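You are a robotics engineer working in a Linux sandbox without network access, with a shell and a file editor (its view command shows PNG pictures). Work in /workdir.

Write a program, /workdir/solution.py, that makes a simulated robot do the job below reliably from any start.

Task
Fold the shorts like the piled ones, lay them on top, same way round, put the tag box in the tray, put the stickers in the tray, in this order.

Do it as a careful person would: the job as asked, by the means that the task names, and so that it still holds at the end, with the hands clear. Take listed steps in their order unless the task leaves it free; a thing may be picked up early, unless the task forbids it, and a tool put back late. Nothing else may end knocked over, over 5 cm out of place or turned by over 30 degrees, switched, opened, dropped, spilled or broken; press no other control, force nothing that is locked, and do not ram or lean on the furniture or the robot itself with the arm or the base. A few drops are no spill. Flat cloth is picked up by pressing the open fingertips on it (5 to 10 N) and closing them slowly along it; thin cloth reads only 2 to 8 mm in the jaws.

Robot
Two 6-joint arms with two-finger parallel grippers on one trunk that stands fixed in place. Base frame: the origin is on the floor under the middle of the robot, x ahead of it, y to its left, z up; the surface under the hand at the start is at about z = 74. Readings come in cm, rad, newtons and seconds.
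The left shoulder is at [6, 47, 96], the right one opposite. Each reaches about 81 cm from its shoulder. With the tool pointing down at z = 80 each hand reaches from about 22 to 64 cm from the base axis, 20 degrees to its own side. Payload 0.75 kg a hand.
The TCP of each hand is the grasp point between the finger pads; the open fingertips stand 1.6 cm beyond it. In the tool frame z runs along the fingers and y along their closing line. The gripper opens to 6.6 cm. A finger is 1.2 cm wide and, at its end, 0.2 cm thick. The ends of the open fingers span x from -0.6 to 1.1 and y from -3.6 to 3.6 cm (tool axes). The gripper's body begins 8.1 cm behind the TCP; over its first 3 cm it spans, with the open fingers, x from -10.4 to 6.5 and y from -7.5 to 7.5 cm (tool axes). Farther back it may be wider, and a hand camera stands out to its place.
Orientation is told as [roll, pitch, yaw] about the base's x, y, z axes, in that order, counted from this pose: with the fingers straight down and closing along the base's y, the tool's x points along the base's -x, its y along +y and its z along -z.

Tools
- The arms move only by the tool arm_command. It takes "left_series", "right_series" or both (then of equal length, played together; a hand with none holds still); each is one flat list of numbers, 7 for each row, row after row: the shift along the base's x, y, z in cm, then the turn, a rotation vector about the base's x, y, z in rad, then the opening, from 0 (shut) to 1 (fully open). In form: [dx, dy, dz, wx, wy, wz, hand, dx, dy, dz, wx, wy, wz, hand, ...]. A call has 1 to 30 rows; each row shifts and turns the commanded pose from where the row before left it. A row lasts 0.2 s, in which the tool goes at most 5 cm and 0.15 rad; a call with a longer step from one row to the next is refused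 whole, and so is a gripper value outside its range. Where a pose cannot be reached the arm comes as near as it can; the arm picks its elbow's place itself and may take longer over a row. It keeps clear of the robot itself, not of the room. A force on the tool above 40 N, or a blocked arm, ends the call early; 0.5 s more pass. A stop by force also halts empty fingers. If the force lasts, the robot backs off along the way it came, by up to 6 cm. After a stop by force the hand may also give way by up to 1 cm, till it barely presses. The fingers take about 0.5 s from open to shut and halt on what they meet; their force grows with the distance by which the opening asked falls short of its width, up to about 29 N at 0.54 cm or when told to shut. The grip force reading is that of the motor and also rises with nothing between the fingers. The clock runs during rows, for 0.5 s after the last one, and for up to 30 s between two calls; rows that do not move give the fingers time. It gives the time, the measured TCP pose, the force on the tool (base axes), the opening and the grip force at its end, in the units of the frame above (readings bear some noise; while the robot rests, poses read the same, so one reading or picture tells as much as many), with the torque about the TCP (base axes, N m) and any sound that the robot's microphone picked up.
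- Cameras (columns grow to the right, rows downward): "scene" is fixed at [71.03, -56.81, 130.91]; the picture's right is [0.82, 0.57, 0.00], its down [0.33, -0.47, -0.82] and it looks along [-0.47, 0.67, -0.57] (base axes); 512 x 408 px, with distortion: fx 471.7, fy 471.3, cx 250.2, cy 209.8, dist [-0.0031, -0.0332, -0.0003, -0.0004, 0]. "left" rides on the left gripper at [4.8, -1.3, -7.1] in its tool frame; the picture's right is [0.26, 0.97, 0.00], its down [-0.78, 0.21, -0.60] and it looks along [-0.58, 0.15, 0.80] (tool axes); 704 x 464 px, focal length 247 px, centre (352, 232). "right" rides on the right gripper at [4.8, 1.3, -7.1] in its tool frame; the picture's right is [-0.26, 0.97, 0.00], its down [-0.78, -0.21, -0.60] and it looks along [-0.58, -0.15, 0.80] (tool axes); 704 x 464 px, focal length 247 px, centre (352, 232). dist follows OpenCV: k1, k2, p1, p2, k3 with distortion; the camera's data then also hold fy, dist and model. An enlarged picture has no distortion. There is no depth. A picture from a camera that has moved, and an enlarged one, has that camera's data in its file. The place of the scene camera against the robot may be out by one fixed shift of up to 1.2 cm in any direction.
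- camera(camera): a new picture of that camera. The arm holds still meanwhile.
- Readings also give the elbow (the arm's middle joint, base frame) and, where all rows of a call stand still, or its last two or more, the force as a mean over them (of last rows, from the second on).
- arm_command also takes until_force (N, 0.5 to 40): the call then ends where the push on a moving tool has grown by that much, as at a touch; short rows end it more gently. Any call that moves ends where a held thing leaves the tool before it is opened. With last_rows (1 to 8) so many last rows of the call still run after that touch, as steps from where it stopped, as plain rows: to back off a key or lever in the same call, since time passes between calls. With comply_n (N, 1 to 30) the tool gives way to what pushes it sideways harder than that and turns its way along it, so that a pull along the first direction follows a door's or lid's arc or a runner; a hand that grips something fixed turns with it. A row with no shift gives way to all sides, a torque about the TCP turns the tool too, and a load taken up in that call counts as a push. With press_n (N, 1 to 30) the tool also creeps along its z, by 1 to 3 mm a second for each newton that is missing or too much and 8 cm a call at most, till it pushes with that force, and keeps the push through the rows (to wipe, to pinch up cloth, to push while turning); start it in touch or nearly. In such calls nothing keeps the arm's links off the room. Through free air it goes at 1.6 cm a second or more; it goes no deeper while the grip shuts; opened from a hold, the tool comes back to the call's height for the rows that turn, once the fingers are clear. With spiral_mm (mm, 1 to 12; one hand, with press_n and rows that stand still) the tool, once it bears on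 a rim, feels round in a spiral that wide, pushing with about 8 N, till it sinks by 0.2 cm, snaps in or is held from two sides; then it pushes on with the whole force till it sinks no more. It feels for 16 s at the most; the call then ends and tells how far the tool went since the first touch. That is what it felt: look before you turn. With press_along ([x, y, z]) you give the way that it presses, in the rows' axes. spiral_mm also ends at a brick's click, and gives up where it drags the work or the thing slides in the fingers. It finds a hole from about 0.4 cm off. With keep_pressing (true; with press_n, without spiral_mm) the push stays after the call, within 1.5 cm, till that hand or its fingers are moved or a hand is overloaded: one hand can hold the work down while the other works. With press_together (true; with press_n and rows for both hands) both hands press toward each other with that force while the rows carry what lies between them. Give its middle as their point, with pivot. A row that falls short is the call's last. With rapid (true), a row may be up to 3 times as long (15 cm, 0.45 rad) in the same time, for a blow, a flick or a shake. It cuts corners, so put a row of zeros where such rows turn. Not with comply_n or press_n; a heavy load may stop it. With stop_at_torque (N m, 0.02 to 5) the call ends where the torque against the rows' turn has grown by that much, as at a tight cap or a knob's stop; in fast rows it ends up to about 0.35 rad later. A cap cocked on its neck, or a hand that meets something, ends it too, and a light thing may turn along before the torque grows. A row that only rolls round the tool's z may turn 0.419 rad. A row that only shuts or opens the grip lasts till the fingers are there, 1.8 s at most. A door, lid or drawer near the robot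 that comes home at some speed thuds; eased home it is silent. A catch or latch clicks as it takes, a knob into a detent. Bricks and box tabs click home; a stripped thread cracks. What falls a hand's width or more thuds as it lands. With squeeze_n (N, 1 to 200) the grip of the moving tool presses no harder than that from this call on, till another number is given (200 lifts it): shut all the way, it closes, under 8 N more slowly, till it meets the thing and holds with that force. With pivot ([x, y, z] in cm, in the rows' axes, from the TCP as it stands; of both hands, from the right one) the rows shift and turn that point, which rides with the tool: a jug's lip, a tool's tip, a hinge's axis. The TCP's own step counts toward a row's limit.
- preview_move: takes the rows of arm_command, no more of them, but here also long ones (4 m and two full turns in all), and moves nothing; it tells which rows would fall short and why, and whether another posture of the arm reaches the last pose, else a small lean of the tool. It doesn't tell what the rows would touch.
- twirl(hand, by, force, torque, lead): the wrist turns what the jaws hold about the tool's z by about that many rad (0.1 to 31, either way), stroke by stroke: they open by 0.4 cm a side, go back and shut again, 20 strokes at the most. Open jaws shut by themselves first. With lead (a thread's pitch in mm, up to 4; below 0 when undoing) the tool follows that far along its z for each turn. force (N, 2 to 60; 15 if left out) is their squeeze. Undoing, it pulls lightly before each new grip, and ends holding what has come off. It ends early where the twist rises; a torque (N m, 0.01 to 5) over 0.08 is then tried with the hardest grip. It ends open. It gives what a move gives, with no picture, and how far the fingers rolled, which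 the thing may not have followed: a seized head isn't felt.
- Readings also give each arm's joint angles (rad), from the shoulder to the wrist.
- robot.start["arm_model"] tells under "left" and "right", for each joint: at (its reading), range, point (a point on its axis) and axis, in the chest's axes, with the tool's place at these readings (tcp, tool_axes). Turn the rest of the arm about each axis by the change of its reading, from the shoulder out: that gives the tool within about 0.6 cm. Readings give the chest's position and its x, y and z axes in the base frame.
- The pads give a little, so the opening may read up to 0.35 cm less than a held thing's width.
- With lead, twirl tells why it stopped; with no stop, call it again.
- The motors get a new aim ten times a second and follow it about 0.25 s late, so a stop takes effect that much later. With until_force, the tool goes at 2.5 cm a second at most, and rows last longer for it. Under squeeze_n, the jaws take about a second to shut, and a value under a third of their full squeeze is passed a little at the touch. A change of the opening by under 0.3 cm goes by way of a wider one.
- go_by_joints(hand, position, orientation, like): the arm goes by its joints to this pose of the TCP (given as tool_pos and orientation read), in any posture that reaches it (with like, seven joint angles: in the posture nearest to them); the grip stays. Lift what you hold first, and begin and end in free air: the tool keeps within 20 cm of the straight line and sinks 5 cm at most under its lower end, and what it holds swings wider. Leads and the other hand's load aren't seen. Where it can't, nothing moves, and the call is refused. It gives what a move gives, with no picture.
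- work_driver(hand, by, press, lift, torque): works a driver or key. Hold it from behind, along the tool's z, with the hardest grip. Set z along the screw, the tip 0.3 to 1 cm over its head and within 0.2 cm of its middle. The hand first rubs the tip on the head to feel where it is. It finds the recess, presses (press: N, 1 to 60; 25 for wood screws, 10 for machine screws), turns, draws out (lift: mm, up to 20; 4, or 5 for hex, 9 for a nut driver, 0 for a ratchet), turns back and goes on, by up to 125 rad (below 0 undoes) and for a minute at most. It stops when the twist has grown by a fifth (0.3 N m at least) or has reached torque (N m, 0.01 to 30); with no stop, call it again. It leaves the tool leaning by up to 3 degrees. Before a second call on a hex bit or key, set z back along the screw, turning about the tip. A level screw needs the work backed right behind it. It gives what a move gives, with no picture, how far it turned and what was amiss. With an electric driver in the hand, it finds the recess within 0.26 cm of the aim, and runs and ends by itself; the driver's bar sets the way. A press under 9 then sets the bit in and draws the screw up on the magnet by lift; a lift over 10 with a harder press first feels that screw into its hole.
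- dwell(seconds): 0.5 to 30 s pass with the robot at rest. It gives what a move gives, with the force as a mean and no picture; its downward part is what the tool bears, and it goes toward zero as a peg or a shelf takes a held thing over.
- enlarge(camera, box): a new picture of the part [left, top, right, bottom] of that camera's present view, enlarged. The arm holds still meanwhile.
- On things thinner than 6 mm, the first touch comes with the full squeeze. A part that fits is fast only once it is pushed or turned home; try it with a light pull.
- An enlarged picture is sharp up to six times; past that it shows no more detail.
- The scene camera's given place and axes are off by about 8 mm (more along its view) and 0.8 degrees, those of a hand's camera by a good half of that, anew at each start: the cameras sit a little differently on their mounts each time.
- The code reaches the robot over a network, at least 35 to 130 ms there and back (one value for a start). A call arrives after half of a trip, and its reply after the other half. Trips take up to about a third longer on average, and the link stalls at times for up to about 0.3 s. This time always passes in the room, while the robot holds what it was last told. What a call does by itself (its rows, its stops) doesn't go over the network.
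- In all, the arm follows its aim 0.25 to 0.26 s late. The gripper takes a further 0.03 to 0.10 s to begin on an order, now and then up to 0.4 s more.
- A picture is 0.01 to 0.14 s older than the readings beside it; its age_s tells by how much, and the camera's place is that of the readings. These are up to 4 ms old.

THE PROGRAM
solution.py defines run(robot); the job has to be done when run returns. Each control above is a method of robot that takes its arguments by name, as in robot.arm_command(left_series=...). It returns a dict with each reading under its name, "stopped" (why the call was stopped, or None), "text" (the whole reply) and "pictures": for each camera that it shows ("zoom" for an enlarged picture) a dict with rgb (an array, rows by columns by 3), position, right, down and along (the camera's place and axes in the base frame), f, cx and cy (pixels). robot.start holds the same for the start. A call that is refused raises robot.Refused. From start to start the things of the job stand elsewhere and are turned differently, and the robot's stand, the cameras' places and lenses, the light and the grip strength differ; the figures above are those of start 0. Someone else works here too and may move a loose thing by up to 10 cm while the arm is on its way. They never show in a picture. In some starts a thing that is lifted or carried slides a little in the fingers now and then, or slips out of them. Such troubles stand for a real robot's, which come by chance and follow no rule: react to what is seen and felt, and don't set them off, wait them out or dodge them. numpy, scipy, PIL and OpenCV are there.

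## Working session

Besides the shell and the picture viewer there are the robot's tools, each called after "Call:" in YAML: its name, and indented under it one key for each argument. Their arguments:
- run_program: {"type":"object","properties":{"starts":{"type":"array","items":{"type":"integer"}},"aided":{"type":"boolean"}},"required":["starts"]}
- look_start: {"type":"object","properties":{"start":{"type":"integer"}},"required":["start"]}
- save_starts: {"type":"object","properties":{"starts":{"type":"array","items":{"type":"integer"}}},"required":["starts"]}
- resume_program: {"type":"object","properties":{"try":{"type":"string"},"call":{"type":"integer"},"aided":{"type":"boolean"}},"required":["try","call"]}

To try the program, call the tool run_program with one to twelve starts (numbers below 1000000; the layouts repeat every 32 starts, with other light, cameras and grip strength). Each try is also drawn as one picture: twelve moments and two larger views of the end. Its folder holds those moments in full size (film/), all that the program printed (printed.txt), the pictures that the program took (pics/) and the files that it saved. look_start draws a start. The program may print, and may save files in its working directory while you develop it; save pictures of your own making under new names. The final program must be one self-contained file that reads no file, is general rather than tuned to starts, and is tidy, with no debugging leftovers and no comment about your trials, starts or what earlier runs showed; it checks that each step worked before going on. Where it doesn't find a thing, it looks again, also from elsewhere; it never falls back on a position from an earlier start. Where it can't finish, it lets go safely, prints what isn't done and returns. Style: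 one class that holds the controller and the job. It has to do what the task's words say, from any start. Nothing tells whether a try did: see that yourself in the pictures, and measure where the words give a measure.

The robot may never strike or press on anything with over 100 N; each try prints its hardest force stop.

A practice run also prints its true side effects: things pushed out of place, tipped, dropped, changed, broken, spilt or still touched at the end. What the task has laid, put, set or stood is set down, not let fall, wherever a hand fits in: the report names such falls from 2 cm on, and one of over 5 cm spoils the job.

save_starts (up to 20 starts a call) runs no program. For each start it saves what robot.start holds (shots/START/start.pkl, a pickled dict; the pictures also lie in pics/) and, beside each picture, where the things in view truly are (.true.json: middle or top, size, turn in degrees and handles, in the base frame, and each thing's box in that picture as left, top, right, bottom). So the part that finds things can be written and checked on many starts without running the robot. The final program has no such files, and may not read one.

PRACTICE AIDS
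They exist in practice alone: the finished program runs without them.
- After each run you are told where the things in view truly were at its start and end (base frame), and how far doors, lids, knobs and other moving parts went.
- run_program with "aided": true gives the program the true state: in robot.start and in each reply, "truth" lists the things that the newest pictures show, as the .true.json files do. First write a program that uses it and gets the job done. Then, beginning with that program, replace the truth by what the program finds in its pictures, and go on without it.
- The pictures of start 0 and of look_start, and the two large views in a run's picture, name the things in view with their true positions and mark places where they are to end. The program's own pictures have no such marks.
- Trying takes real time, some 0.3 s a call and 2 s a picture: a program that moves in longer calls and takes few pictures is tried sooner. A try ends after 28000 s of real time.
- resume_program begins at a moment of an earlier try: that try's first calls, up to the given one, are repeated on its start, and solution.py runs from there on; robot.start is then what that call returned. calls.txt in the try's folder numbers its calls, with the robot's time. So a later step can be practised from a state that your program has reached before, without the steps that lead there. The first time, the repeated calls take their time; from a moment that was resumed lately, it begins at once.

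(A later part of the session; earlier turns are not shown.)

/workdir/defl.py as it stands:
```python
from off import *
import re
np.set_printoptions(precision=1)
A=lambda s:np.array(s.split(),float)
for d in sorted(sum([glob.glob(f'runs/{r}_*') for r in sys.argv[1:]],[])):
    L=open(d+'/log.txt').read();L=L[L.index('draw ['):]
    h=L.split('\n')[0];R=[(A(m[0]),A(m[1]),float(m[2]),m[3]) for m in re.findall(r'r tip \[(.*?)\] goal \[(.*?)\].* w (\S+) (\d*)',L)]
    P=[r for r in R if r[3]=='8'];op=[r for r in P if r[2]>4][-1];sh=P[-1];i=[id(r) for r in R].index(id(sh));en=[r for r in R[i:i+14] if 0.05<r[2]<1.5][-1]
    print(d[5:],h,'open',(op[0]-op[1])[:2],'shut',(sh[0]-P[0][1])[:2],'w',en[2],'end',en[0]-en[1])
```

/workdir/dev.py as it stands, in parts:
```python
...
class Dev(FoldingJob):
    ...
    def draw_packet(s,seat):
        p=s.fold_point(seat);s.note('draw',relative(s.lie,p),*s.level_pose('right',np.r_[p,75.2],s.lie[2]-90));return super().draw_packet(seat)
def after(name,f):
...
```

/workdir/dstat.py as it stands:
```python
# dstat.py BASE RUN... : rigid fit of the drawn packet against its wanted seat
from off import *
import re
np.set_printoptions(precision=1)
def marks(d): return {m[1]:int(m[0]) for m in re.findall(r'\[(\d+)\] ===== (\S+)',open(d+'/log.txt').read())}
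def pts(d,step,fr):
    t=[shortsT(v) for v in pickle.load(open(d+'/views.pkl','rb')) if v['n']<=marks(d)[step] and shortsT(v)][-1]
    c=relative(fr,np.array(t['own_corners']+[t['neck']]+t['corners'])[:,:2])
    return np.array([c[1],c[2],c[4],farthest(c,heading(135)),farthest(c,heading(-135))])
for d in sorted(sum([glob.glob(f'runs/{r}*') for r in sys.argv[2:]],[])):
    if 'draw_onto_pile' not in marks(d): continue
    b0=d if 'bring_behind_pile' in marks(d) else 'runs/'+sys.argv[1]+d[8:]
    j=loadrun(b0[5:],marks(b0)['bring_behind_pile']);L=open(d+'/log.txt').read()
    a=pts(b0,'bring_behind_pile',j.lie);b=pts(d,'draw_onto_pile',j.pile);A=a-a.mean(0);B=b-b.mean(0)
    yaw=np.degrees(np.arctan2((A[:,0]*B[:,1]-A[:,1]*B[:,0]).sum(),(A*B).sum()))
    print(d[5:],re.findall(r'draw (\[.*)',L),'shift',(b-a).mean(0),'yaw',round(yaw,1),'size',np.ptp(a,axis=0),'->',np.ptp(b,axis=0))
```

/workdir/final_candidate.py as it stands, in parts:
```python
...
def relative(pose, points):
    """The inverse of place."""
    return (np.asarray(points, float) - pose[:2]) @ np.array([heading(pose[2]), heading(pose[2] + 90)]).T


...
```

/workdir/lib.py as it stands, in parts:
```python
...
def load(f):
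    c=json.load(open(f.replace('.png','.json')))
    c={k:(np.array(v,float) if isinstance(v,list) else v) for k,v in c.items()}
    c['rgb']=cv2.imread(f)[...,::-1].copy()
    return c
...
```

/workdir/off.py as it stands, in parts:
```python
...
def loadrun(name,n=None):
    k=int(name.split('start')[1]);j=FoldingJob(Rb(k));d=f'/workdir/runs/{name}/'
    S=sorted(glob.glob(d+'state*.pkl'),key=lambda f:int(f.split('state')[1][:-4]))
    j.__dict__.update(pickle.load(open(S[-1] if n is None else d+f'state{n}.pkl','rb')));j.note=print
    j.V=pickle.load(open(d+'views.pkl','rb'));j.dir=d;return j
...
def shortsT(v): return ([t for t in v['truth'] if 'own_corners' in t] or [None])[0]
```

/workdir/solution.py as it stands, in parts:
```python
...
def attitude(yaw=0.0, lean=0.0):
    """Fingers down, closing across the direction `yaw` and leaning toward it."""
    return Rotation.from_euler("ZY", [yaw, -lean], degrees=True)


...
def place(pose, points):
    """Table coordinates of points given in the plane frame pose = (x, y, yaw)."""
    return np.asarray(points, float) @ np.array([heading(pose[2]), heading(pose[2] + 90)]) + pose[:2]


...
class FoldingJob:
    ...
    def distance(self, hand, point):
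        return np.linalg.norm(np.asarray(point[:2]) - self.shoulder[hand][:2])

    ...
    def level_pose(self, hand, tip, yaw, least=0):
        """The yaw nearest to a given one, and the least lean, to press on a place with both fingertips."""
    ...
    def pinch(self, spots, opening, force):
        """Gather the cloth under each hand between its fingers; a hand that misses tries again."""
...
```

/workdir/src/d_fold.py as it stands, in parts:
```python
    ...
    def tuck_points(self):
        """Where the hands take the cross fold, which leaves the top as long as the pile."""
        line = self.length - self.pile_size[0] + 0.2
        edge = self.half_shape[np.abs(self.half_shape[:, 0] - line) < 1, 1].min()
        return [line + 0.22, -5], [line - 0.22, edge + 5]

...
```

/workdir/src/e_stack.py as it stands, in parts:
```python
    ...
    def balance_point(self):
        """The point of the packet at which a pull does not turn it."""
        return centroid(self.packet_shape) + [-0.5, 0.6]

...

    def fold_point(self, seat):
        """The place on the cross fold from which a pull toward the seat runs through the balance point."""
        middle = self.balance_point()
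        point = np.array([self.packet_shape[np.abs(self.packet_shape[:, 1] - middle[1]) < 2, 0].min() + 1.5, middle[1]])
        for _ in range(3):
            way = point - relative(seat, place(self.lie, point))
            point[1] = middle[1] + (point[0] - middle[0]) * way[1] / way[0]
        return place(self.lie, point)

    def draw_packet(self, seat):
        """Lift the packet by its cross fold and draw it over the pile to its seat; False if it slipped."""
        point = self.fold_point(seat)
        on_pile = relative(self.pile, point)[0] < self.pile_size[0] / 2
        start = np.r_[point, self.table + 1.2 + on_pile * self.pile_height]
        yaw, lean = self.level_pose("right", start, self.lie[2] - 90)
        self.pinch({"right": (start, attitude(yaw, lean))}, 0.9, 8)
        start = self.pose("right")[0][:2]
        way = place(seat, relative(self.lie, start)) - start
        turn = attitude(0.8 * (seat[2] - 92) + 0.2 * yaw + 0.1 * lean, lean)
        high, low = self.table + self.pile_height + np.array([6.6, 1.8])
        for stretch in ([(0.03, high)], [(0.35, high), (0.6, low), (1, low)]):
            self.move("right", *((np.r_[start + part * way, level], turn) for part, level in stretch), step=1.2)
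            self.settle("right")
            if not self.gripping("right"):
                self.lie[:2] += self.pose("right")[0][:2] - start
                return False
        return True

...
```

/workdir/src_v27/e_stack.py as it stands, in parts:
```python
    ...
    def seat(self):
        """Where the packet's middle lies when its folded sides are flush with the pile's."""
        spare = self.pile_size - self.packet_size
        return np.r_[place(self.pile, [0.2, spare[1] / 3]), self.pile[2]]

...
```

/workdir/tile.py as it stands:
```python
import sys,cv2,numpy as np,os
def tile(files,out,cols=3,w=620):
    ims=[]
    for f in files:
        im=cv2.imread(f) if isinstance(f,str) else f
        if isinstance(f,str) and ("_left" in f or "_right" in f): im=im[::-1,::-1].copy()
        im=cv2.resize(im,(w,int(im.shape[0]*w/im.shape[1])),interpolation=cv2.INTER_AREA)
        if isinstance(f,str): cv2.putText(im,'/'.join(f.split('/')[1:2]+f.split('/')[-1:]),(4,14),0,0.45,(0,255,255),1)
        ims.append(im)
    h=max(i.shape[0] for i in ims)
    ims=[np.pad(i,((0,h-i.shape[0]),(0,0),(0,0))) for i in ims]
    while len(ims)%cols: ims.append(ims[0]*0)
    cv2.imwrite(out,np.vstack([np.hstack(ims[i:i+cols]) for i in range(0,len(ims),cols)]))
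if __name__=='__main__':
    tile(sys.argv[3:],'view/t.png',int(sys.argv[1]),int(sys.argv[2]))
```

View /workdir/view/t.png

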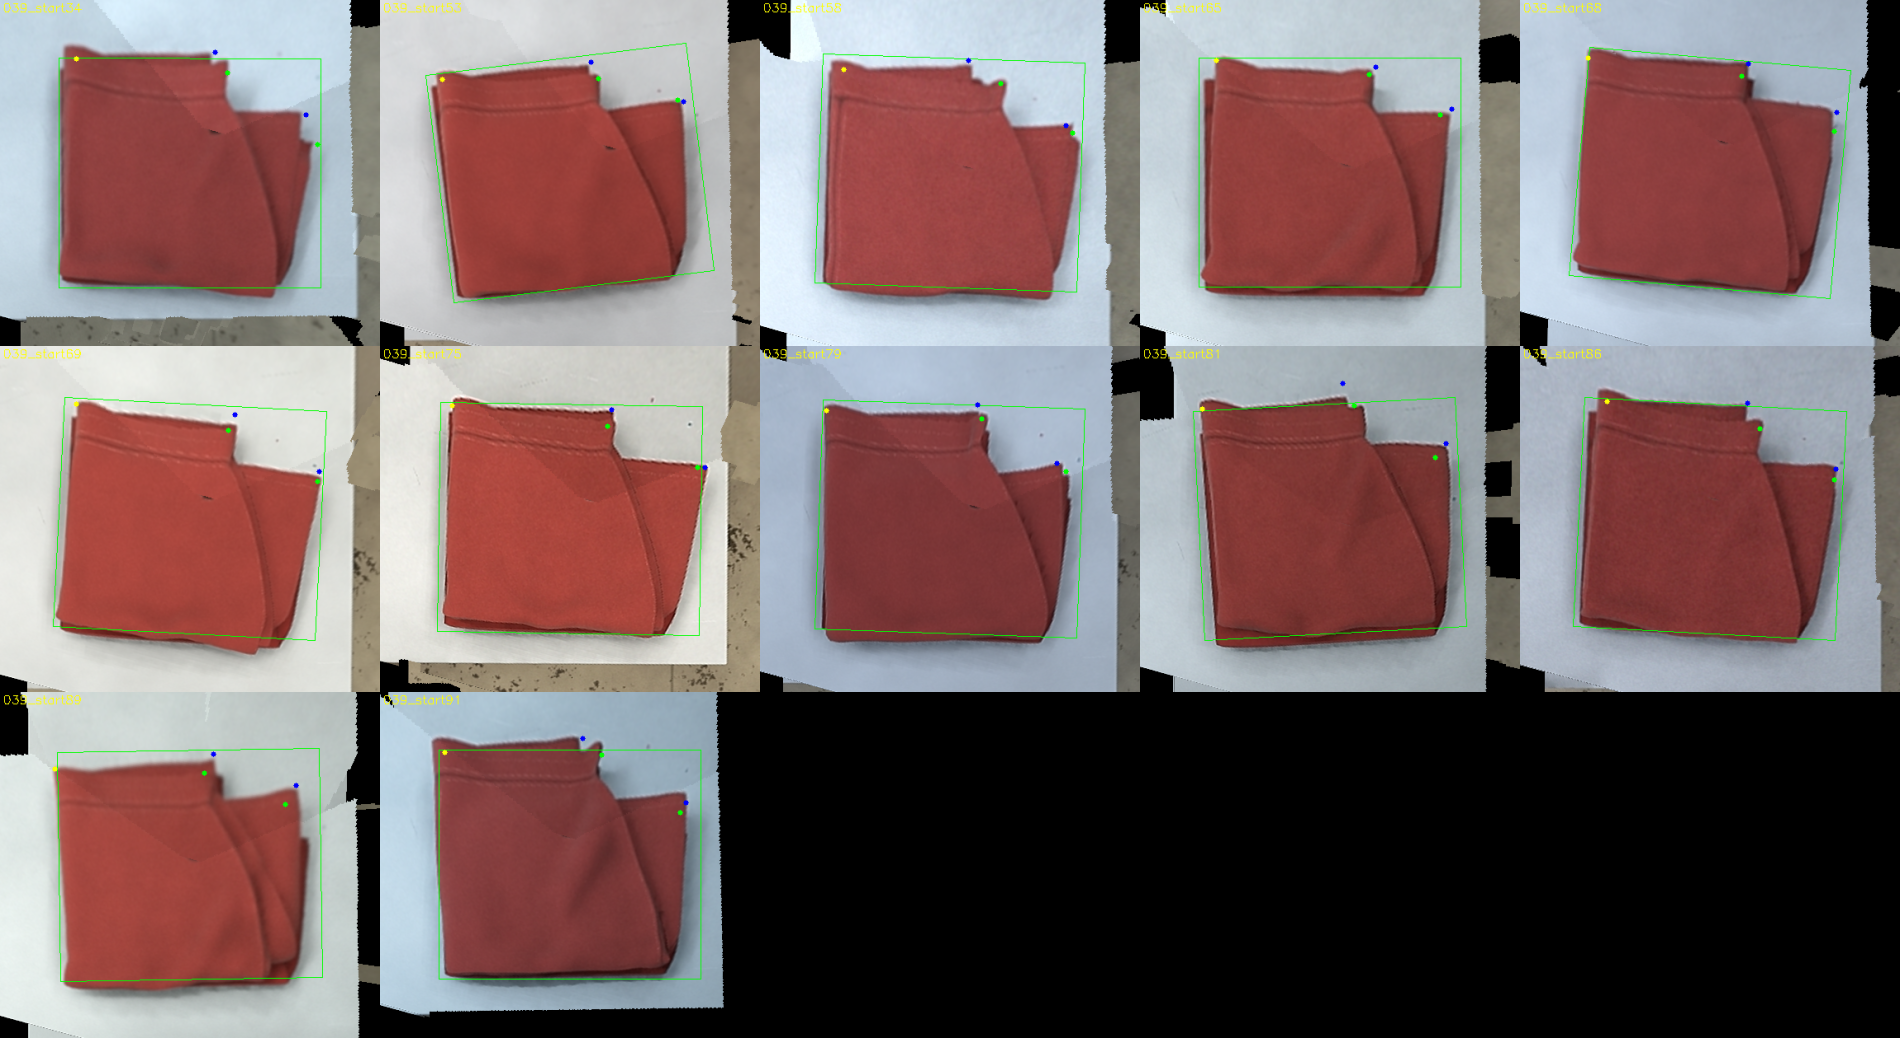

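```bash
cd /workdir && grep -n -A22 "def draw_onto_pile" runs/035_start1/solution.py | grep -n "turn =\|seat =\|lifted" | cut -c1-220; python3 defl.py 039 | cut -c1-130; for k in 81 89; do grep -A22 "draw \[" runs/039_start$k/log.txt | cut -c1-110 | sed -e 's/  */ /g' | tail -16; done
```

```text
3:758-        seat = np.r_[place(self.pile, self.P.get("seat", [1.0, -0.4])), self.pile[2]]
15:770-        turn = attitude(seat[2] - 90 + self.P.get("twist", 0.1) * lean, lean)
16:771-        lifted, across = (np.r_[(start + (end - start) * part)[:2], self.table + 10] for part in (0.03, 0.8))
17:772-        for way in ([lifted], [across, end]):
039_start34 draw [-12.1   2. ] -89.91 0 open [ 1.1 -0.3] shut [ 1.3 -0.4] w 0.83 end [ 0.  -0.1  0.3]
039_start53 draw [-11.9   1.9] -82.6 0 open [ 0.4 -0.2] shut [ 0.6 -0.2] w 0.72 end [ 0.1 -0.2  0.3]
039_start58 draw [-12.4   1.9] -72.03 43 open [0.3 0.1] shut [ 0.4 -0.1] w 0.82 end [-0.1  0.1  0.2]
039_start65 draw [-12.1   1.9] -49.91 42 open [ 0.4 -0.5] shut [ 0.8 -0.3] w 0.7 end [0.  0.1 0.1]
039_start68 draw [-12.4   2. ] -84.11 26 open [0.1 0.1] shut [0.3 0. ] w 0.69 end [0.  0.  0.3]
039_start69 draw [-12.3   2.1] -92.62 3 open [ 0.8 -0.3] shut [ 1.1 -0.3] w 0.74 end [ 0.  -0.1  0.3]
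039_start75 draw [-11.9   1.7] -91.12 0 open [ 0.8 -0.6] shut [ 1.1 -0.6] w 0.88 end [ 0.  -0.2  0.2]
039_start79 draw [-12.5   2.2] -80.23 42 open [ 0.7 -0.5] shut [ 1.1 -0.4] w 0.81 end [0.  0.  0.2]
039_start81 draw [-12.2   2.2] -72.45 42 open [0.1 0.3] shut [-0.1 -0.4] w 0.35 end [-0.1  0.2 -0.1]
039_start86 draw [-12.3   2.1] -92.55 6 open [ 0.5 -0.8] shut [ 0.8 -0.8] w 0.92 end [0.  0.  0.1]
039_start89 draw [-12.1   2. ] -62.53 42 open [0.3 0. ] shut [0.6 0.2] w 0.64 end [0.2 0.  0.3]
039_start91 draw [-12.4   2.1] -88.61 19 open [ 0.6 -0.3] shut [ 1.8 -0.6] w 0.86 end [ 0.  -0.1  0.3]
[233] . r tip [ 64. -81.6 75.8] goal [ 64.1 -81.2 75.8] F [2.6, 0.8, 8.2] w 0.88 
[234] . r tip [ 62.1 -82.1 80.1] goal [ 63.2 -81.6 84. ] F [-1.1, 0.5, -5.0] w 0.77 
[235] . r tip [ 63.1 -81.8 82. ] goal [ 63.2 -81.6 84. ] F [-3.4, 1.0, -3.7] w 0.75 
[236] . r tip [ 63.3 -81.7 83.4] goal [ 63.2 -81.6 84. ] F [20.1, -6.6, -4.4] w 0.75 
[237] . r tip [ 63.2 -81.6 83.8] goal [ 63.2 -81.6 84. ] F [21.0, -7.2, -4.7] w 0.75 
[238] . r tip [ 35.9 -81.6 81.1] goal [ 35.4 -81.9 79.2] F [8.7, -3.2, -5.5] w 0.35 
[239] . r tip [ 35.8 -82. 80.6] goal [ 35.4 -81.9 79.2] F [2.8, 0.7, 3.4] w 0.35 
[240] . r tip [ 35.6 -81.9 79.6] goal [ 35.4 -81.9 79.2] F [2.6, -0.1, 1.4] w 0.35 
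[241] . r tip [ 35.3 -81.7 79.1] goal [ 35.4 -81.9 79.2] F [-2.3, 2.6, 4.1] w 0.35 
[242] . r tip [ 34.9 -82.1 79.1] goal [ 35.4 -81.9 79.2] F [-2.0, 0.7, 2.8] w 3.26 
[243] . r tip [ 31.2 -82.4 78.6] goal [ 31.9 -82.1 79.5] F [5.1, -2.5, -5.8] w 3.26 
[244] . r tip [ 31. -82.3 78.5] goal [ 31.9 -82.1 79.5] F [3.4, -2.0, -5.5] w 5.26 
[245] . r tip [ 30.5 -80.1 87.6] goal [ 31.6 -80.1 88.7] F [-1.2, -0.4, -4.0] w 5.26 
[246] . r tip [ 46.7 -72.7 107.5] goal [ 47.2 -72.3 108. ] F [-11.0, 6.5, -6.3] w 0.0 
[247] T [[55.2, -96.3, 76.0], [56.9, -97.6, 76.4], [64.2, -85.1, 76.4], [61.5, -86.5, 78.8]] [61.1, -68.1, 79.
[248] . r tip [ 46.8 -72.7 107.5] goal [ 47.2 -72.3 108. ] F [-2.9, 2.2, -0.3] w 6.6 
[238] . r tip [ 67.8 -75. 76.1] goal [ 67.5 -75. 76.1] F [-7.0, 1.9, 10.2] w 5.89 8 
[239] . r tip [ 68.1 -74.8 75.6] goal [ 67.5 -75. 75.6] F [-9.3, 2.7, 10.9] w 0.71 8 
[240] . r tip [ 68.1 -74.8 75.6] goal [ 67.5 -75. 75.6] F [-9.5, 3.1, 11.2] w 0.71 
[241] . r tip [ 67.1 -74.5 81.9] goal [ 67.2 -74.8 84. ] F [-13.7, 2.1, 0.9] w 0.64 
[242] . r tip [ 67.3 -74.7 83.6] goal [ 67.2 -74.8 84. ] F [-15.9, 3.7, 0.1] w 0.64 
[243] . r tip [ 67.3 -74.7 83.6] goal [ 67.2 -74.8 84. ] F [1.9, -0.6, -1.9] w 0.64 
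[244] . r tip [ 67.3 -74.8 83.9] goal [ 67.2 -74.8 84. ] F [-6.6, 1.6, -0.8] w 0.64 
[245] . r tip [ 39.6 -74. 79.9] goal [ 39.2 -74.2 79.2] F [8.4, -1.4, -4.7] w 0.64 
[246] . r tip [ 39.5 -74.1 79.9] goal [ 39.2 -74.2 79.2] F [3.7, 0.9, 0.0] w 0.64 
[247] . r tip [ 39.3 -74.2 79.6] goal [ 39.2 -74.2 79.2] F [0.0, 1.2, 2.9] w 0.64 
[248] . r tip [ 39.4 -74.2 79.5] goal [ 39.2 -74.2 79.2] F [1.8, 0.9, 3.8] w 0.64 
[249] . r tip [ 38.9 -74.5 79.2] goal [ 39.2 -74.2 79.2] F [-0.3, 0.0, 3.5] w 3.26 
[250] . r tip [ 35.5 -74.3 79. ] goal [ 35.7 -74.2 79.5] F [6.6, -0.8, -3.2] w 3.28 
[251] . r tip [ 35.1 -74.4 78.9] goal [ 35.7 -74.2 79.5] F [3.8, -0.4, -2.6] w 5.26 
[252] . r tip [ 34.4 -72.5 87.7] goal [ 35.4 -72.2 88.7] F [-0.2, -0.5, -5.6] w 5.26 
[253] . r tip [ 49.7 -66. 107.4] goal [ 50.1 -65.7 108. ] F [-8.2, 3.7, -3.7] w 0.0 
```

```bash
cd /workdir && python3 tile.py 3 630 $(for k in 81 89 65 91 34 58; do ls runs/039_start$k/z*.png | head -1; done)
```

```text
(no output)
```

View /workdir/view/t.png

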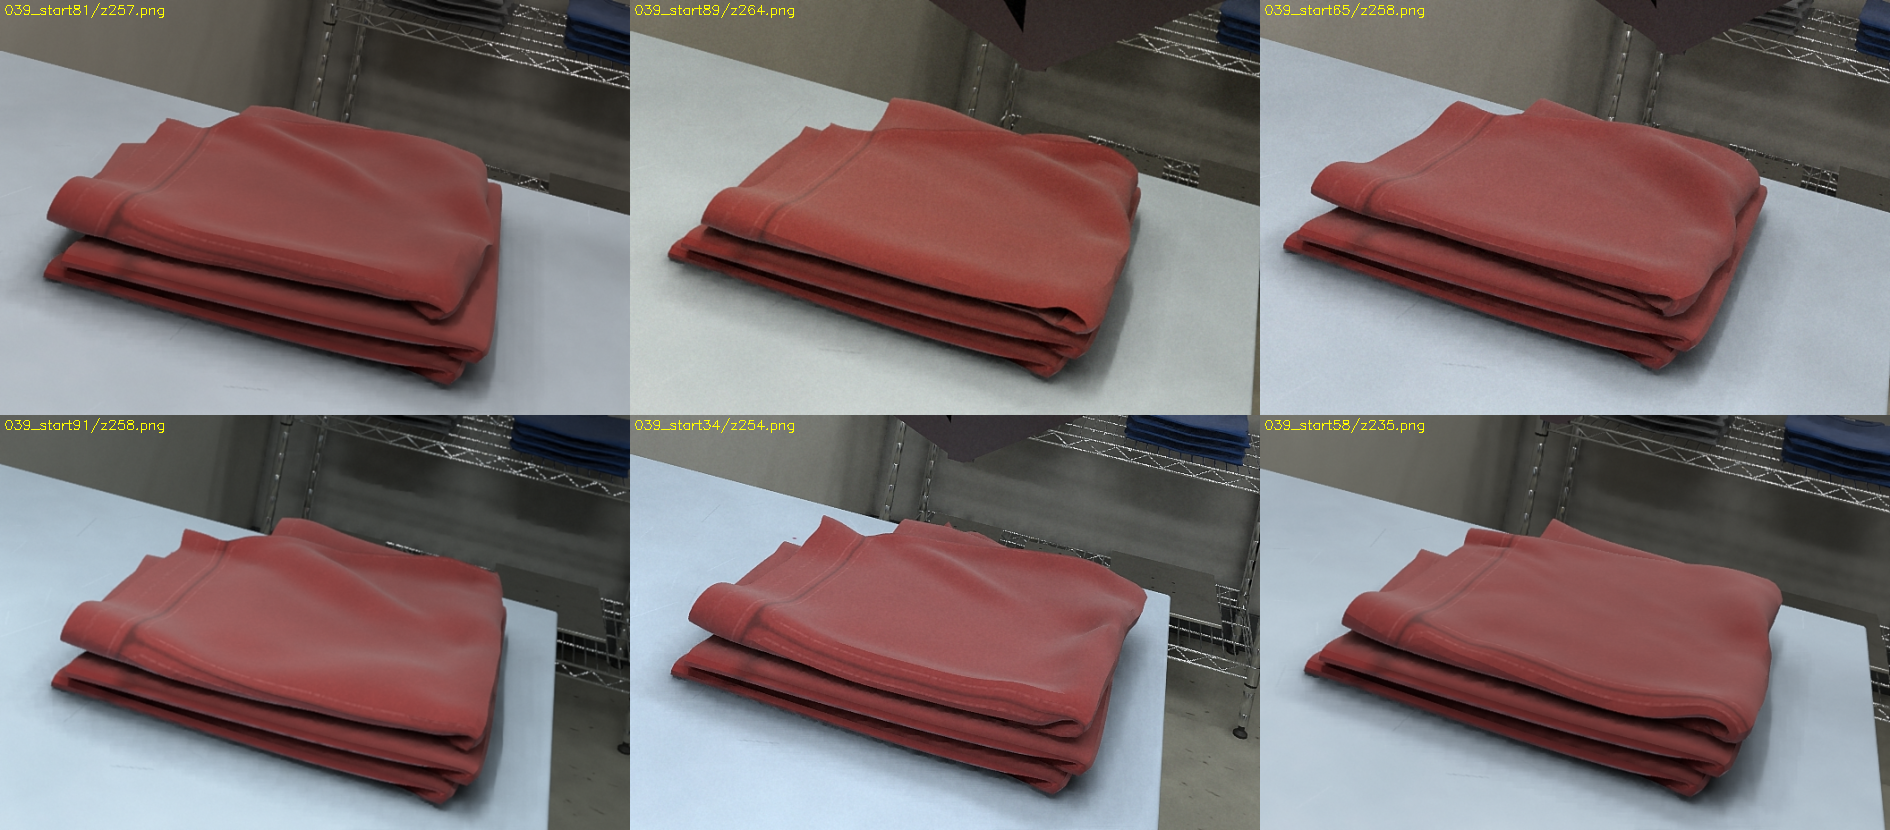

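```bash
cd /workdir && cat > yfit.py <<'E'
exec(open('dstat.py').read().split('for d in sorted')[0])
A_=lambda s:np.array(s.split(),float)
E={'035':lambda q,l:0.1*l,'037':lambda q,l:0.2*q+0.1*l,'038':lambda q,l:0.2*q+0.1*l-1.6,'039':lambda q,l:0.2*q+0.1*l-1.6,'040':lambda q,l:0.2*q+0.02*l-1}
rows=[]
for d in sorted(sum([glob.glob(f'runs/{r}*') for r in E],[])):
    if 'draw_onto_pile' not in marks(d) or d.endswith('035_start19'): continue
    j=loadrun(d[5:],marks(d)['bring_behind_pile']);L=open(d+'/log.txt').read()
    a=pts(d,'bring_behind_pile',j.lie);b=pts(d,'draw_onto_pile',j.pile);A=a-a.mean(0);B=b-b.mean(0)
    yaw=np.degrees(np.arctan2((A[:,0]*B[:,1]-A[:,1]*B[:,0]).sum(),(A*B).sum()))
    y,l=map(float,re.search(r'draw \[.*\] (\S+) (\S+)',L).groups());L=L[L.index('draw ['):]
    R=[(A_(m[0]),A_(m[1])) for m in re.findall(r'r tip \[(.*?)\] goal \[(.*?)\].* w \S+ 8',L)];df=R[-1][0]-R[0][1]
    rows.append([E[d[5:8]](y-j.pile[2]+90,l),y-j.lie[2]+90,l,j.lie[2]-j.pile[2],relative(j.pile,j.lie[:2])[1],df[1],d[5:8]=='035',1,yaw,(b-a)[0,1],int(d[14:])])
X=np.array(rows,float);np.set_printoptions(precision=2)
for cols in([0,1,2,7],[0,1,2,3,4,5,7],[0,1,2,6,7],[0,1,2,3,7]):
    c=np.linalg.lstsq(X[:,cols],X[:,8],rcond=None)[0];r=X[:,8]-X[:,cols]@c;print(cols,c,np.sqrt(np.diag(np.linalg.inv(X[:,cols].T@X[:,cols])))*r.std(),r.std().round(2))
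np.set_printoptions(precision=1);print(X[X[:,2]>30][:,[0,1,2,3,4,5,8,9,10]])
E
python3 yfit.py
```

```text
[0, 1, 2, 7] [ 0.6  -0.19 -0.   -0.57] [0.21 0.05 0.03 0.47] 1.89
[0, 1, 2, 3, 4, 5, 7] [ 0.81 -0.24 -0.02 -0.09 -0.79  3.01  0.58] [0.2  0.05 0.04 0.34 0.95 1.5  1.  ] 1.73
[0, 1, 2, 6, 7] [ 0.44 -0.16  0.02 -1.38 -0.44] [0.22 0.05 0.03 0.76 0.45] 1.82
[0, 1, 2, 3, 7] [ 0.7  -0.2   0.01 -0.5   0.07] [0.21 0.04 0.03 0.28 0.57] 1.83
[[ 4.3 37.5 43.   2.7  0.1  0.3 -5.1 -0.4  1. ]
 [ 4.3  3.2 43.   2.2  0.  -0.2 -1.7  0.5 14. ]
 [ 4.3 25.6 43.   1.7 -0.4  0.1 -3.  -1.1 25. ]
 [ 4.2 21.7 42.   3.6  0.5 -0.1 -4.6 -0.6 26. ]
 [12.7 35.8 43.   6.2  1.2 -0.4 -2.6  0.1 65. ]
 [ 4.9  3.1 36.   3.6  0.4 -0.5  0.   0.7 78. ]
 [ 6.1 14.5 31.   0.5 -0.1  0.2  0.2  0.6 87. ]
 [ 8.3 18.4 43.   1.7 -0.3  0.   1.4  0.8 90. ]
 [ 7.9 25.1 40.   2.2 -0.5  0.1  1.3 -0.5 89. ]
 [ 2.4 -0.  35.   2.7 -0.1 -0.4  2.9  1.1 94. ]
 [ 7.  18.1 43.   3.6  0.7 -0.1 -1.1  0.4 58. ]
 [10.8 37.5 42.   3.5  0.6 -0.3 -2.7  0.2 65. ]
 [ 5.2  6.8 42.   5.9  0.8 -0.4  1.2  1.  79. ]
 [ 5.6 10.5 42.   4.6  0.1 -0.4  0.4 -0.1 81. ]
 [ 8.1 25.3 42.   2.  -0.3  0.2  6.4  1.7 89. ]]
```

```bash
cd /workdir && python3 - <<'E'
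p='src/e_stack.py';s=open(p).read()
a=s.index('    def fold_point');b=s.index('        self.pinch({"right": (start, attitude(yaw, lean))}, 0.9, 8)')
s=s[:a]+'''    def fold_point(self, seat, inside):
        """The place by the cross fold from which a pull toward the seat runs through the balance point."""
        middle = self.balance_point()
        fold = self.packet_shape[np.abs(self.packet_shape[:, 1] - middle[1]) < 2, 0].min()
        point = np.array([fold + inside, middle[1]])
        for _ in range(3):
            way = point - relative(seat, place(self.lie, point))
            point[1] = middle[1] + (point[0] - middle[0]) * way[1] / way[0]
        on_pile = relative(self.pile, place(self.lie, point))[0] < self.pile_size[0] / 2
        return np.r_[place(self.lie, point), self.table + 1.2 + on_pile * self.pile_height]

    def draw_packet(self, seat):
        """Lift the packet by its cross fold and draw it over the pile to its seat; False if it slipped."""
        far = self.distance("right", self.fold_point(seat, 0)) > 62
        start = self.fold_point(seat, 2.1 if far else 1.6)
        yaw, lean = self.level_pose("right", start, self.lie[2] - 90)
'''+s[b:]
s=s.replace('attitude(0.8 * (seat[2] - 92) + 0.2 * yaw + 0.1 * lean, lean)','attitude(seat[2] - 91 + 0.3 * (yaw + 90 - self.lie[2]), lean)')
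open(p,'w').write(s)
p='src/d_fold.py';s=open(p).read()
s=s.replace('[line + 0.22, -5], [line - 0.22, edge + 5]','[line + 0.3, -5], [line - 0.3, edge + 5]')
open(p,'w').write(s)
s=open('dev.py').read().replace("p=s.fold_point(seat);","p=s.fold_point(seat,1.9)[:2];");open('dev.py','w').write(s)
from off import *
P=pickle.load(open('piles.pkl','rb'))
for d in sorted(glob.glob('runs/039_start*')):
    k=int(d.split('start')[1])%32;j=loadrun(d[5:]);V=j.V
    j.lie=np.r_[place(j.pile,[30.3,0]),j.pile[2]];print(k,round(j.distance('right',j.fold_point(j.pile,0)),1),j.level_pose('right',j.fold_point(j.pile,2.1),j.pile[2]-88)[1],end='; ')
    q=[q for v in V if v['n']<47 for q in v['truth'] if q['name'].startswith('folded')]
    top=[x for x in q if x['centre'][2]>76];low=[x for x in q if x['centre'][2]<76]
    if top and k not in P: P[k]=(top[0],low[0] if low else None,[shortsT(v) for v in V if shortsT(v)][0])
pickle.dump(P,open('piles.pkl','wb'));print(len(P))
E
cat src/*.py > solution.py; awk 'length>120' solution.py; ls runs/039_start81/pics | grep png | tr '\n' ' '; cat runs/039_start81/pics/$(ls runs/039_start81/pics | grep json | tail -1); ls runs/039_start81/film; head -5 runs/039_start81/calls.txt
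```

```text
2 57.3 2; 21 55.9 0; 26 67.3 46; 1 68.7 47; 4 61.7 37; 5 58.3 11; 11 55.6 0; 15 65.0 40; 17 66.4 41; 22 59.3 11; 25 66.4 43; 27 60.2 21; 32
000_left.png 000_right.png 000_scene.png 003_right.png 006_right.png 008_right.png 010_right.png 012_right.png 015_right.png 017_right.png 020_right.png 023_right.png 025_right.png 027_right.png 030_right.png 032_left.png 034_left.png 037_left.png 039_left.png 041_left.png 044_left.png 048_right.png 050_right.png 052_right.png 055_right.png 077_right.png 079_right.png 081_right.png 084_right.png 103_right.png 105_right.png 107_right.png 109_right.png 121_right.png 123_right.png 126_right.png 128_right.png 148_right.png 150_right.png 152_right.png 154_right.png 169_right.png 171_right.png 173_right.png 176_right.png 196_right.png 198_right.png 200_right.png 202_right.png 218_right.png 220_right.png 222_right.png 224_right.png 226_right.png 228_right.png 230_right.png 233_right.png 235_right.png 237_right.png 239_right.png 241_right.png 255_right.png 257_right.png 260_right.png 262_right.png 285_right.png 287_right.png 289_right.png 291_right.png 294_left.png 295_zoom.png {"position": [32.3, -4.09, 109.64], "right": [0.9756, 0.1745, -0.1335], "down": [0.1356, 0.0003, 0.9908], "along": [0.1729, -0.9847, -0.0234], "f": 1192.1, "cx": 265.2, "cy": 767.2, "age_s": 0.022}00_0s.png
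01_21s.png
02_40s.png
03_66s.png
04_82s.png
05_109s.png
06_133s.png
07_175s.png
08_207s.png
09_262s.png
10_311s.png
11_382s.png
1 2.5 s arm_command
2 4.4 s arm_command
3 4.5 s camera
4 5.7 s arm_command
5 5.7 s camera
```

Call:
run_program:
  starts: [101,102,103,104,105,106,107,108,109,110,111,113]

```text
start 101: the program ran to its end; ended at 489 s after 329 calls; force stops 0; side effects: none; picture: runs/040_start101/film.png
truly, at the start (base frame, cm): red shorts middle [48.8, -23.0, 74.3], its own corners (two of the hem, then the upper outer ends) [[25.0, 8.7, 74.6], [25.0, -54.7, 74.6], [73.0, -42.8, 74.7], [72.9, -3.5, 75.1]], the middle of its top edge [73.0, -23.0, 74.2], 100% lying open; tag box middle [28.6, 15.2, 75.4], turned -117.0 degrees; order tray top [48.0, 21.0, 74.4], turned -90.0 degrees; stickers middle [33.8, 27.6, 75.3], turned -163.0 degrees; tray middle [48.0, 21.0, 76.0], turned -90.0 degrees
truly, at the end (base frame, cm): red shorts middle [41.6, -71.3, 78.1], its own corners (two of the hem, then the upper outer ends) [[46.7, -86.1, 77.6], [49.0, -89.0, 77.1], [57.3, -78.3, 77.6], [54.0, -77.7, 78.8]], the middle of its top edge [57.1, -59.2, 79.0], 31% lying open; tag box middle [47.7, 18.0, 75.8], turned 179.0 degrees; order tray top [48.0, 21.0, 74.4], turned -90.0 degrees; stickers middle [47.9, 24.8, 75.7], turned 105.0 degrees; tray middle [48.0, 21.0, 76.0], turned -90.0 degrees

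start 102: the program ran to its end; ended at 491 s after 329 calls; force stops 0; side effects: none; picture: runs/040_start102/film.png
truly, at the start (base frame, cm): red shorts middle [48.8, -28.0, 74.3], its own corners (two of the hem, then the upper outer ends) [[25.0, 3.7, 74.6], [25.0, -59.7, 74.6], [73.0, -47.8, 74.7], [72.9, -8.5, 75.1]], the middle of its top edge [73.0, -28.0, 74.2], 100% lying open; tag box middle [28.0, 17.7, 75.4], turned -173.0 degrees; order tray top [48.0, 16.0, 74.4], turned -90.0 degrees; stickers middle [27.2, 8.2, 75.3], turned 4.0 degrees; tray middle [48.0, 16.0, 76.0], turned -90.0 degrees
truly, at the end (base frame, cm): red shorts middle [39.1, -77.0, 78.1], its own corners (two of the hem, then the upper outer ends) [[47.0, -93.5, 77.2], [47.3, -94.7, 77.8], [54.3, -82.6, 77.7], [52.6, -81.5, 79.0]], the middle of its top edge [53.2, -63.2, 78.5], 30% lying open; tag box middle [47.6, 13.5, 75.8], turned 180.0 degrees; order tray top [48.0, 16.0, 74.4], turned -90.0 degrees; stickers middle [47.7, 19.8, 75.7], turned -87.0 degrees

start 103: the program ran to its end; ended at 451 s after 319 calls; force stops 0; side effects: none; picture: runs/040_start103/film.png
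truly, at the start (base frame, cm): red shorts middle [48.8, -23.0, 74.3], its own corners (two of the hem, then the upper outer ends) [[25.0, 8.7, 74.6], [25.0, -54.7, 74.6], [73.0, -42.8, 74.7], [72.9, -3.5, 75.1]], the middle of its top edge [73.0, -23.0, 74.2], 100% lying open; tag box middle [32.1, 35.7, 75.4], turned -62.0 degrees; order tray top [48.0, 21.0, 74.4], turned -90.0 degrees; stickers middle [34.9, 18.6, 75.3], turned 98.0 degrees; tray middle [48.0, 21.0, 76.0], turned -90.0 degrees
truly, at the end (base frame, cm): red shorts middle [41.3, -71.7, 78.1], its own corners (two of the hem, then the upper outer ends) [[49.0, -87.7, 77.0], [50.9, -88.3, 76.4], [57.7, -75.8, 77.6], [54.0, -75.2, 79.5]], the middle of its top edge [54.5, -56.8, 78.7], 32% lying open; tag box middle [47.9, 18.1, 75.8], turned 2.0 degrees; order tray top [48.0, 21.0, 74.4], turned -90.0 degrees; stickers middle [48.0, 24.7, 75.7], turned 13.0 degrees; tray middle [48.0, 21.0, 76.0], turned -90.0 degrees

start 104: the program ran to its end; ended at 451 s after 297 calls; force stops 0; side effects: none; picture: runs/040_start104/film.png
truly, at the start (base frame, cm): red shorts middle [43.8, -33.0, 74.3], its own corners (two of the hem, then the upper outer ends) [[20.0, -1.3, 74.6], [20.0, -64.7, 74.6], [68.0, -52.8, 74.7], [67.9, -13.5, 75.1]], the middle of its top edge [68.0, -33.0, 74.2], 100% lying open; tag box middle [28.0, 23.1, 75.4], turned 15.0 degrees; order tray top [43.0, 11.0, 74.4], turned -90.0 degrees; stickers middle [24.3, 9.8, 75.3], turned -157.0 degrees; tray middle [43.0, 11.0, 76.0], turned -90.0 degrees
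truly, at the end (base frame, cm): red shorts middle [34.0, -81.2, 78.1], its own corners (two of the hem, then the upper outer ends) [[41.8, -98.1, 76.5], [42.8, -96.0, 78.6], [49.5, -85.3, 77.4], [47.9, -88.0, 78.8]], the middle of its top edge [48.5, -69.4, 79.6], 31% lying open; tag box middle [43.0, 8.5, 75.8], turned -1.0 degrees; order tray top [43.0, 11.0, 74.4], turned -90.0 degrees; stickers middle [43.1, 14.8, 75.7], turned 110.0 degrees

start 105: the program ran to its end; ended at 467 s after 324 calls; force stops 0; side effects: none; picture: runs/040_start105/film.png
truly, at the start (base frame, cm): red shorts middle [48.8, -18.0, 74.3], its own corners (two of the hem, then the upper outer ends) [[25.0, 13.7, 74.6], [25.0, -49.7, 74.6], [73.0, -37.8, 74.7], [72.9, 1.5, 75.1]], the middle of its top edge [73.0, -18.0, 74.2], 100% lying open; tag box middle [35.6, 18.3, 75.4], turned -152.0 degrees; order tray top [48.0, 26.0, 74.4], turned -90.0 degrees; stickers middle [25.6, 19.9, 75.3], turned -118.0 degrees; tray middle [48.0, 26.0, 76.0], turned -90.0 degrees
truly, at the end (base frame, cm): red shorts middle [43.6, -65.3, 78.1], its own corners (two of the hem, then the upper outer ends) [[52.1, -81.1, 78.1], [51.5, -83.2, 77.4], [57.5, -72.1, 77.7], [55.1, -72.4, 79.6]], the middle of its top edge [58.3, -53.9, 79.4], 30% lying open; tag box middle [48.0, 23.2, 75.8], turned 180.0 degrees; order tray top [48.0, 26.0, 74.4], turned -90.0 degrees; stickers middle [47.7, 29.9, 75.7], turned 152.0 degrees; tray middle [48.0, 26.0, 76.0], turned -90.0 degrees; folded red shorts middle [44.9, -67.6, 76.4], turned -93.0 degrees

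start 106: the program ran to its end; ended at 474 s after 323 calls; force stops 0; side effects: none; picture: runs/040_start106/film.png
truly, at the start (base frame, cm): red shorts middle [48.8, -33.0, 74.3], its own corners (two of the hem, then the upper outer ends) [[25.0, -1.3, 74.6], [25.0, -64.7, 74.6], [73.0, -52.8, 74.7], [72.9, -13.5, 75.1]], the middle of its top edge [73.0, -33.0, 74.2], 100% lying open; tag box middle [39.6, 23.3, 75.4], turned 172.0 degrees; order tray top [48.0, 11.0, 74.4], turned -90.0 degrees; stickers middle [35.1, 5.8, 75.3], turned 36.0 degrees; tray middle [48.0, 11.0, 76.0], turned -90.0 degrees
truly, at the end (base frame, cm): red shorts middle [40.7, -81.5, 78.1], its own corners (two of the hem, then the upper outer ends) [[49.1, -96.7, 77.9], [49.6, -97.8, 78.7], [56.6, -85.9, 77.7], [54.0, -87.1, 79.7]], the middle of its top edge [54.8, -68.8, 79.6], 30% lying open; tag box middle [47.9, 8.3, 75.8], turned 180.0 degrees; order tray top [48.0, 11.0, 74.4], turned -90.0 degrees; stickers middle [48.0, 14.8, 75.7], turned -53.0 degrees

start 107: the program ran to its end; ended at 389 s after 253 calls; force stops 0; side effects: none; picture: runs/040_start107/film.png
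truly, at the start (base frame, cm): red shorts middle [48.8, -23.0, 74.3], its own corners (two of the hem, then the upper outer ends) [[25.0, 8.7, 74.6], [25.0, -54.7, 74.6], [73.0, -42.8, 74.7], [72.9, -3.5, 75.1]], the middle of its top edge [73.0, -23.0, 74.2], 100% lying open; tag box middle [35.8, 35.1, 75.4], turned 178.0 degrees; order tray top [48.0, 21.0, 74.4], turned -90.0 degrees; stickers middle [32.1, 22.2, 75.3], turned -131.0 degrees; tray middle [48.0, 21.0, 76.0], turned -90.0 degrees
truly, at the end (base frame, cm): red shorts middle [36.8, -73.2, 78.1], its own corners (two of the hem, then the upper outer ends) [[40.4, -88.6, 78.0], [42.1, -92.0, 77.1], [51.7, -80.8, 77.6], [50.0, -79.2, 79.5]], the middle of its top edge [53.1, -61.3, 78.2], 31% lying open; tag box middle [35.8, 35.1, 75.4], turned 178.0 degrees; order tray top [48.0, 21.0, 74.4], turned -90.0 degrees; stickers middle [32.1, 22.2, 75.3], turned -131.0 degrees; tray middle [48.0, 21.0, 76.0], turned -90.0 degrees
Stopped: the shorts do not lie flush with the pile. Not done: lay them on the pile, put the tag box in the tray, put the stickers in the tray.

start 108: the program ran to its end; ended at 466 s after 321 calls; force stops 0; side effects: none; picture: runs/040_start108/film.png
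truly, at the start (base frame, cm): red shorts middle [48.8, -33.0, 74.3], its own corners (two of the hem, then the upper outer ends) [[25.0, -1.3, 74.6], [25.0, -64.7, 74.6], [73.0, -52.8, 74.7], [72.9, -13.5, 75.1]], the middle of its top edge [73.0, -33.0, 74.2], 100% lying open; tag box middle [37.1, 26.2, 75.4], turned 78.0 degrees; order tray top [48.0, 11.0, 74.4], turned -90.0 degrees; stickers middle [30.8, 8.0, 75.3], turned -66.0 degrees; tray middle [48.0, 11.0, 76.0], turned -90.0 degrees
truly, at the end (base frame, cm): red shorts middle [39.2, -80.2, 78.1], its own corners (two of the hem, then the upper outer ends) [[47.6, -95.3, 77.3], [49.5, -96.6, 77.3], [54.6, -84.9, 77.7], [52.6, -85.6, 79.3]], the middle of its top edge [53.0, -66.6, 79.4], 31% lying open; tag box middle [47.7, 8.5, 75.8], turned 178.0 degrees; order tray top [48.0, 11.0, 74.4], turned -90.0 degrees; stickers middle [47.9, 14.8, 75.7], turned -157.0 degrees

start 109: the program ran to its end; ended at 505 s after 324 calls; force stops 0; side effects: none; picture: runs/040_start109/film.png
truly, at the start (base frame, cm): red shorts middle [48.8, -28.0, 74.3], its own corners (two of the hem, then the upper outer ends) [[25.0, 3.7, 74.6], [25.0, -59.7, 74.6], [73.0, -47.8, 74.7], [72.9, -8.5, 75.1]], the middle of its top edge [73.0, -28.0, 74.2], 100% lying open; tag box middle [25.2, 8.7, 75.4], turned 3.0 degrees; order tray top [48.0, 16.0, 74.4], turned -90.0 degrees; stickers middle [34.9, 13.4, 75.3], turned 163.0 degrees; tray middle [48.0, 16.0, 76.0], turned -90.0 degrees
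truly, at the end (base frame, cm): red shorts middle [36.9, -77.8, 78.1], its own corners (two of the hem, then the upper outer ends) [[43.6, -93.8, 77.3], [45.3, -94.9, 78.8], [52.4, -84.1, 77.9], [50.3, -82.8, 78.9]], the middle of its top edge [52.2, -64.8, 78.5], 31% lying open; tag box middle [47.7, 13.2, 75.8], turned 0.0 degrees; order tray top [48.0, 16.0, 74.4], turned -90.0 degrees; stickers middle [47.9, 19.7, 75.7], turned 73.0 degrees

start 110: the program ran to its end; ended at 466 s after 311 calls; force stops 0; side effects: none; picture: runs/040_start110/film.png
truly, at the start (base frame, cm): red shorts middle [48.8, -38.0, 74.3], its own corners (two of the hem, then the upper outer ends) [[25.0, -6.3, 74.6], [25.0, -69.7, 74.6], [73.0, -57.8, 74.7], [72.9, -18.5, 75.1]], the middle of its top edge [73.0, -38.0, 74.2], 100% lying open; tag box middle [33.0, 21.7, 75.4], turned 142.0 degrees; order tray top [48.0, 6.0, 74.4], turned -90.0 degrees; stickers middle [34.6, -0.9, 75.3], turned 122.0 degrees; tray middle [48.0, 6.0, 76.0], turned -90.0 degrees
truly, at the end (base frame, cm): red shorts middle [42.1, -85.5, 78.1], its own corners (two of the hem, then the upper outer ends) [[51.5, -100.4, 76.5], [53.4, -100.4, 77.5], [58.9, -87.1, 77.4], [56.2, -87.8, 80.0]], the middle of its top edge [53.9, -69.7, 79.5], 31% lying open; tag box middle [47.7, 3.4, 75.8], turned -179.0 degrees; order tray top [48.0, 6.0, 74.4], turned -90.0 degrees; stickers middle [47.6, 9.9, 75.7], turned 33.0 degrees

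start 111: the program ran to its end; ended at 487 s after 345 calls; force stops 0; side effects: none; picture: runs/040_start111/film.png
truly, at the start (base frame, cm): red shorts middle [48.8, -38.0, 74.3], its own corners (two of the hem, then the upper outer ends) [[25.0, -6.3, 74.6], [25.0, -69.7, 74.6], [73.0, -57.8, 74.7], [72.9, -18.5, 75.1]], the middle of its top edge [73.0, -38.0, 74.2], 100% lying open; tag box middle [33.7, 9.7, 75.4], turned 105.0 degrees; order tray top [48.0, 6.0, 74.4], turned -90.0 degrees; stickers middle [32.0, -1.5, 75.3], turned 155.0 degrees; tray middle [48.0, 6.0, 76.0], turned -90.0 degrees
truly, at the end (base frame, cm): red shorts middle [41.0, -85.4, 78.1], its own corners (two of the hem, then the upper outer ends) [[48.3, -101.5, 76.8], [49.1, -102.8, 78.4], [56.0, -91.1, 77.7], [54.1, -91.5, 79.9]], the middle of its top edge [55.6, -72.7, 79.2], 30% lying open; tag box middle [48.2, 3.5, 75.8], turned -179.0 degrees; order tray top [47.9, 6.1, 74.4], turned -90.0 degrees; stickers middle [47.6, 10.0, 75.7], turned 66.0 degrees

start 113: the program ran to its end; ended at 463 s after 320 calls; force stops 0; side effects: none; picture: runs/040_start113/film.png
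truly, at the start (base frame, cm): red shorts middle [48.8, -33.0, 74.3], its own corners (two of the hem, then the upper outer ends) [[25.0, -1.3, 74.6], [25.0, -64.7, 74.6], [73.0, -52.8, 74.7], [72.9, -13.5, 75.1]], the middle of its top edge [73.0, -33.0, 74.2], 100% lying open; tag box middle [32.5, 17.0, 75.4], turned -133.0 degrees; order tray top [48.0, 11.0, 74.4], turned -90.0 degrees; stickers middle [35.4, 4.8, 75.3], turned 6.0 degrees; tray middle [48.0, 11.0, 76.0], turned -90.0 degrees
truly, at the end (base frame, cm): red shorts middle [45.7, -81.4, 78.1], its own corners (two of the hem, then the upper outer ends) [[55.0, -95.9, 77.0], [56.4, -95.9, 78.8], [61.1, -86.2, 77.7], [58.3, -88.1, 78.8]], the middle of its top edge [59.3, -69.2, 79.7], 29% lying open; tag box middle [47.8, 8.4, 75.8], turned 178.0 degrees; order tray top [48.0, 11.0, 74.4], turned -90.0 degrees; stickers middle [47.7, 14.6, 75.7], turned -84.0 degrees
```

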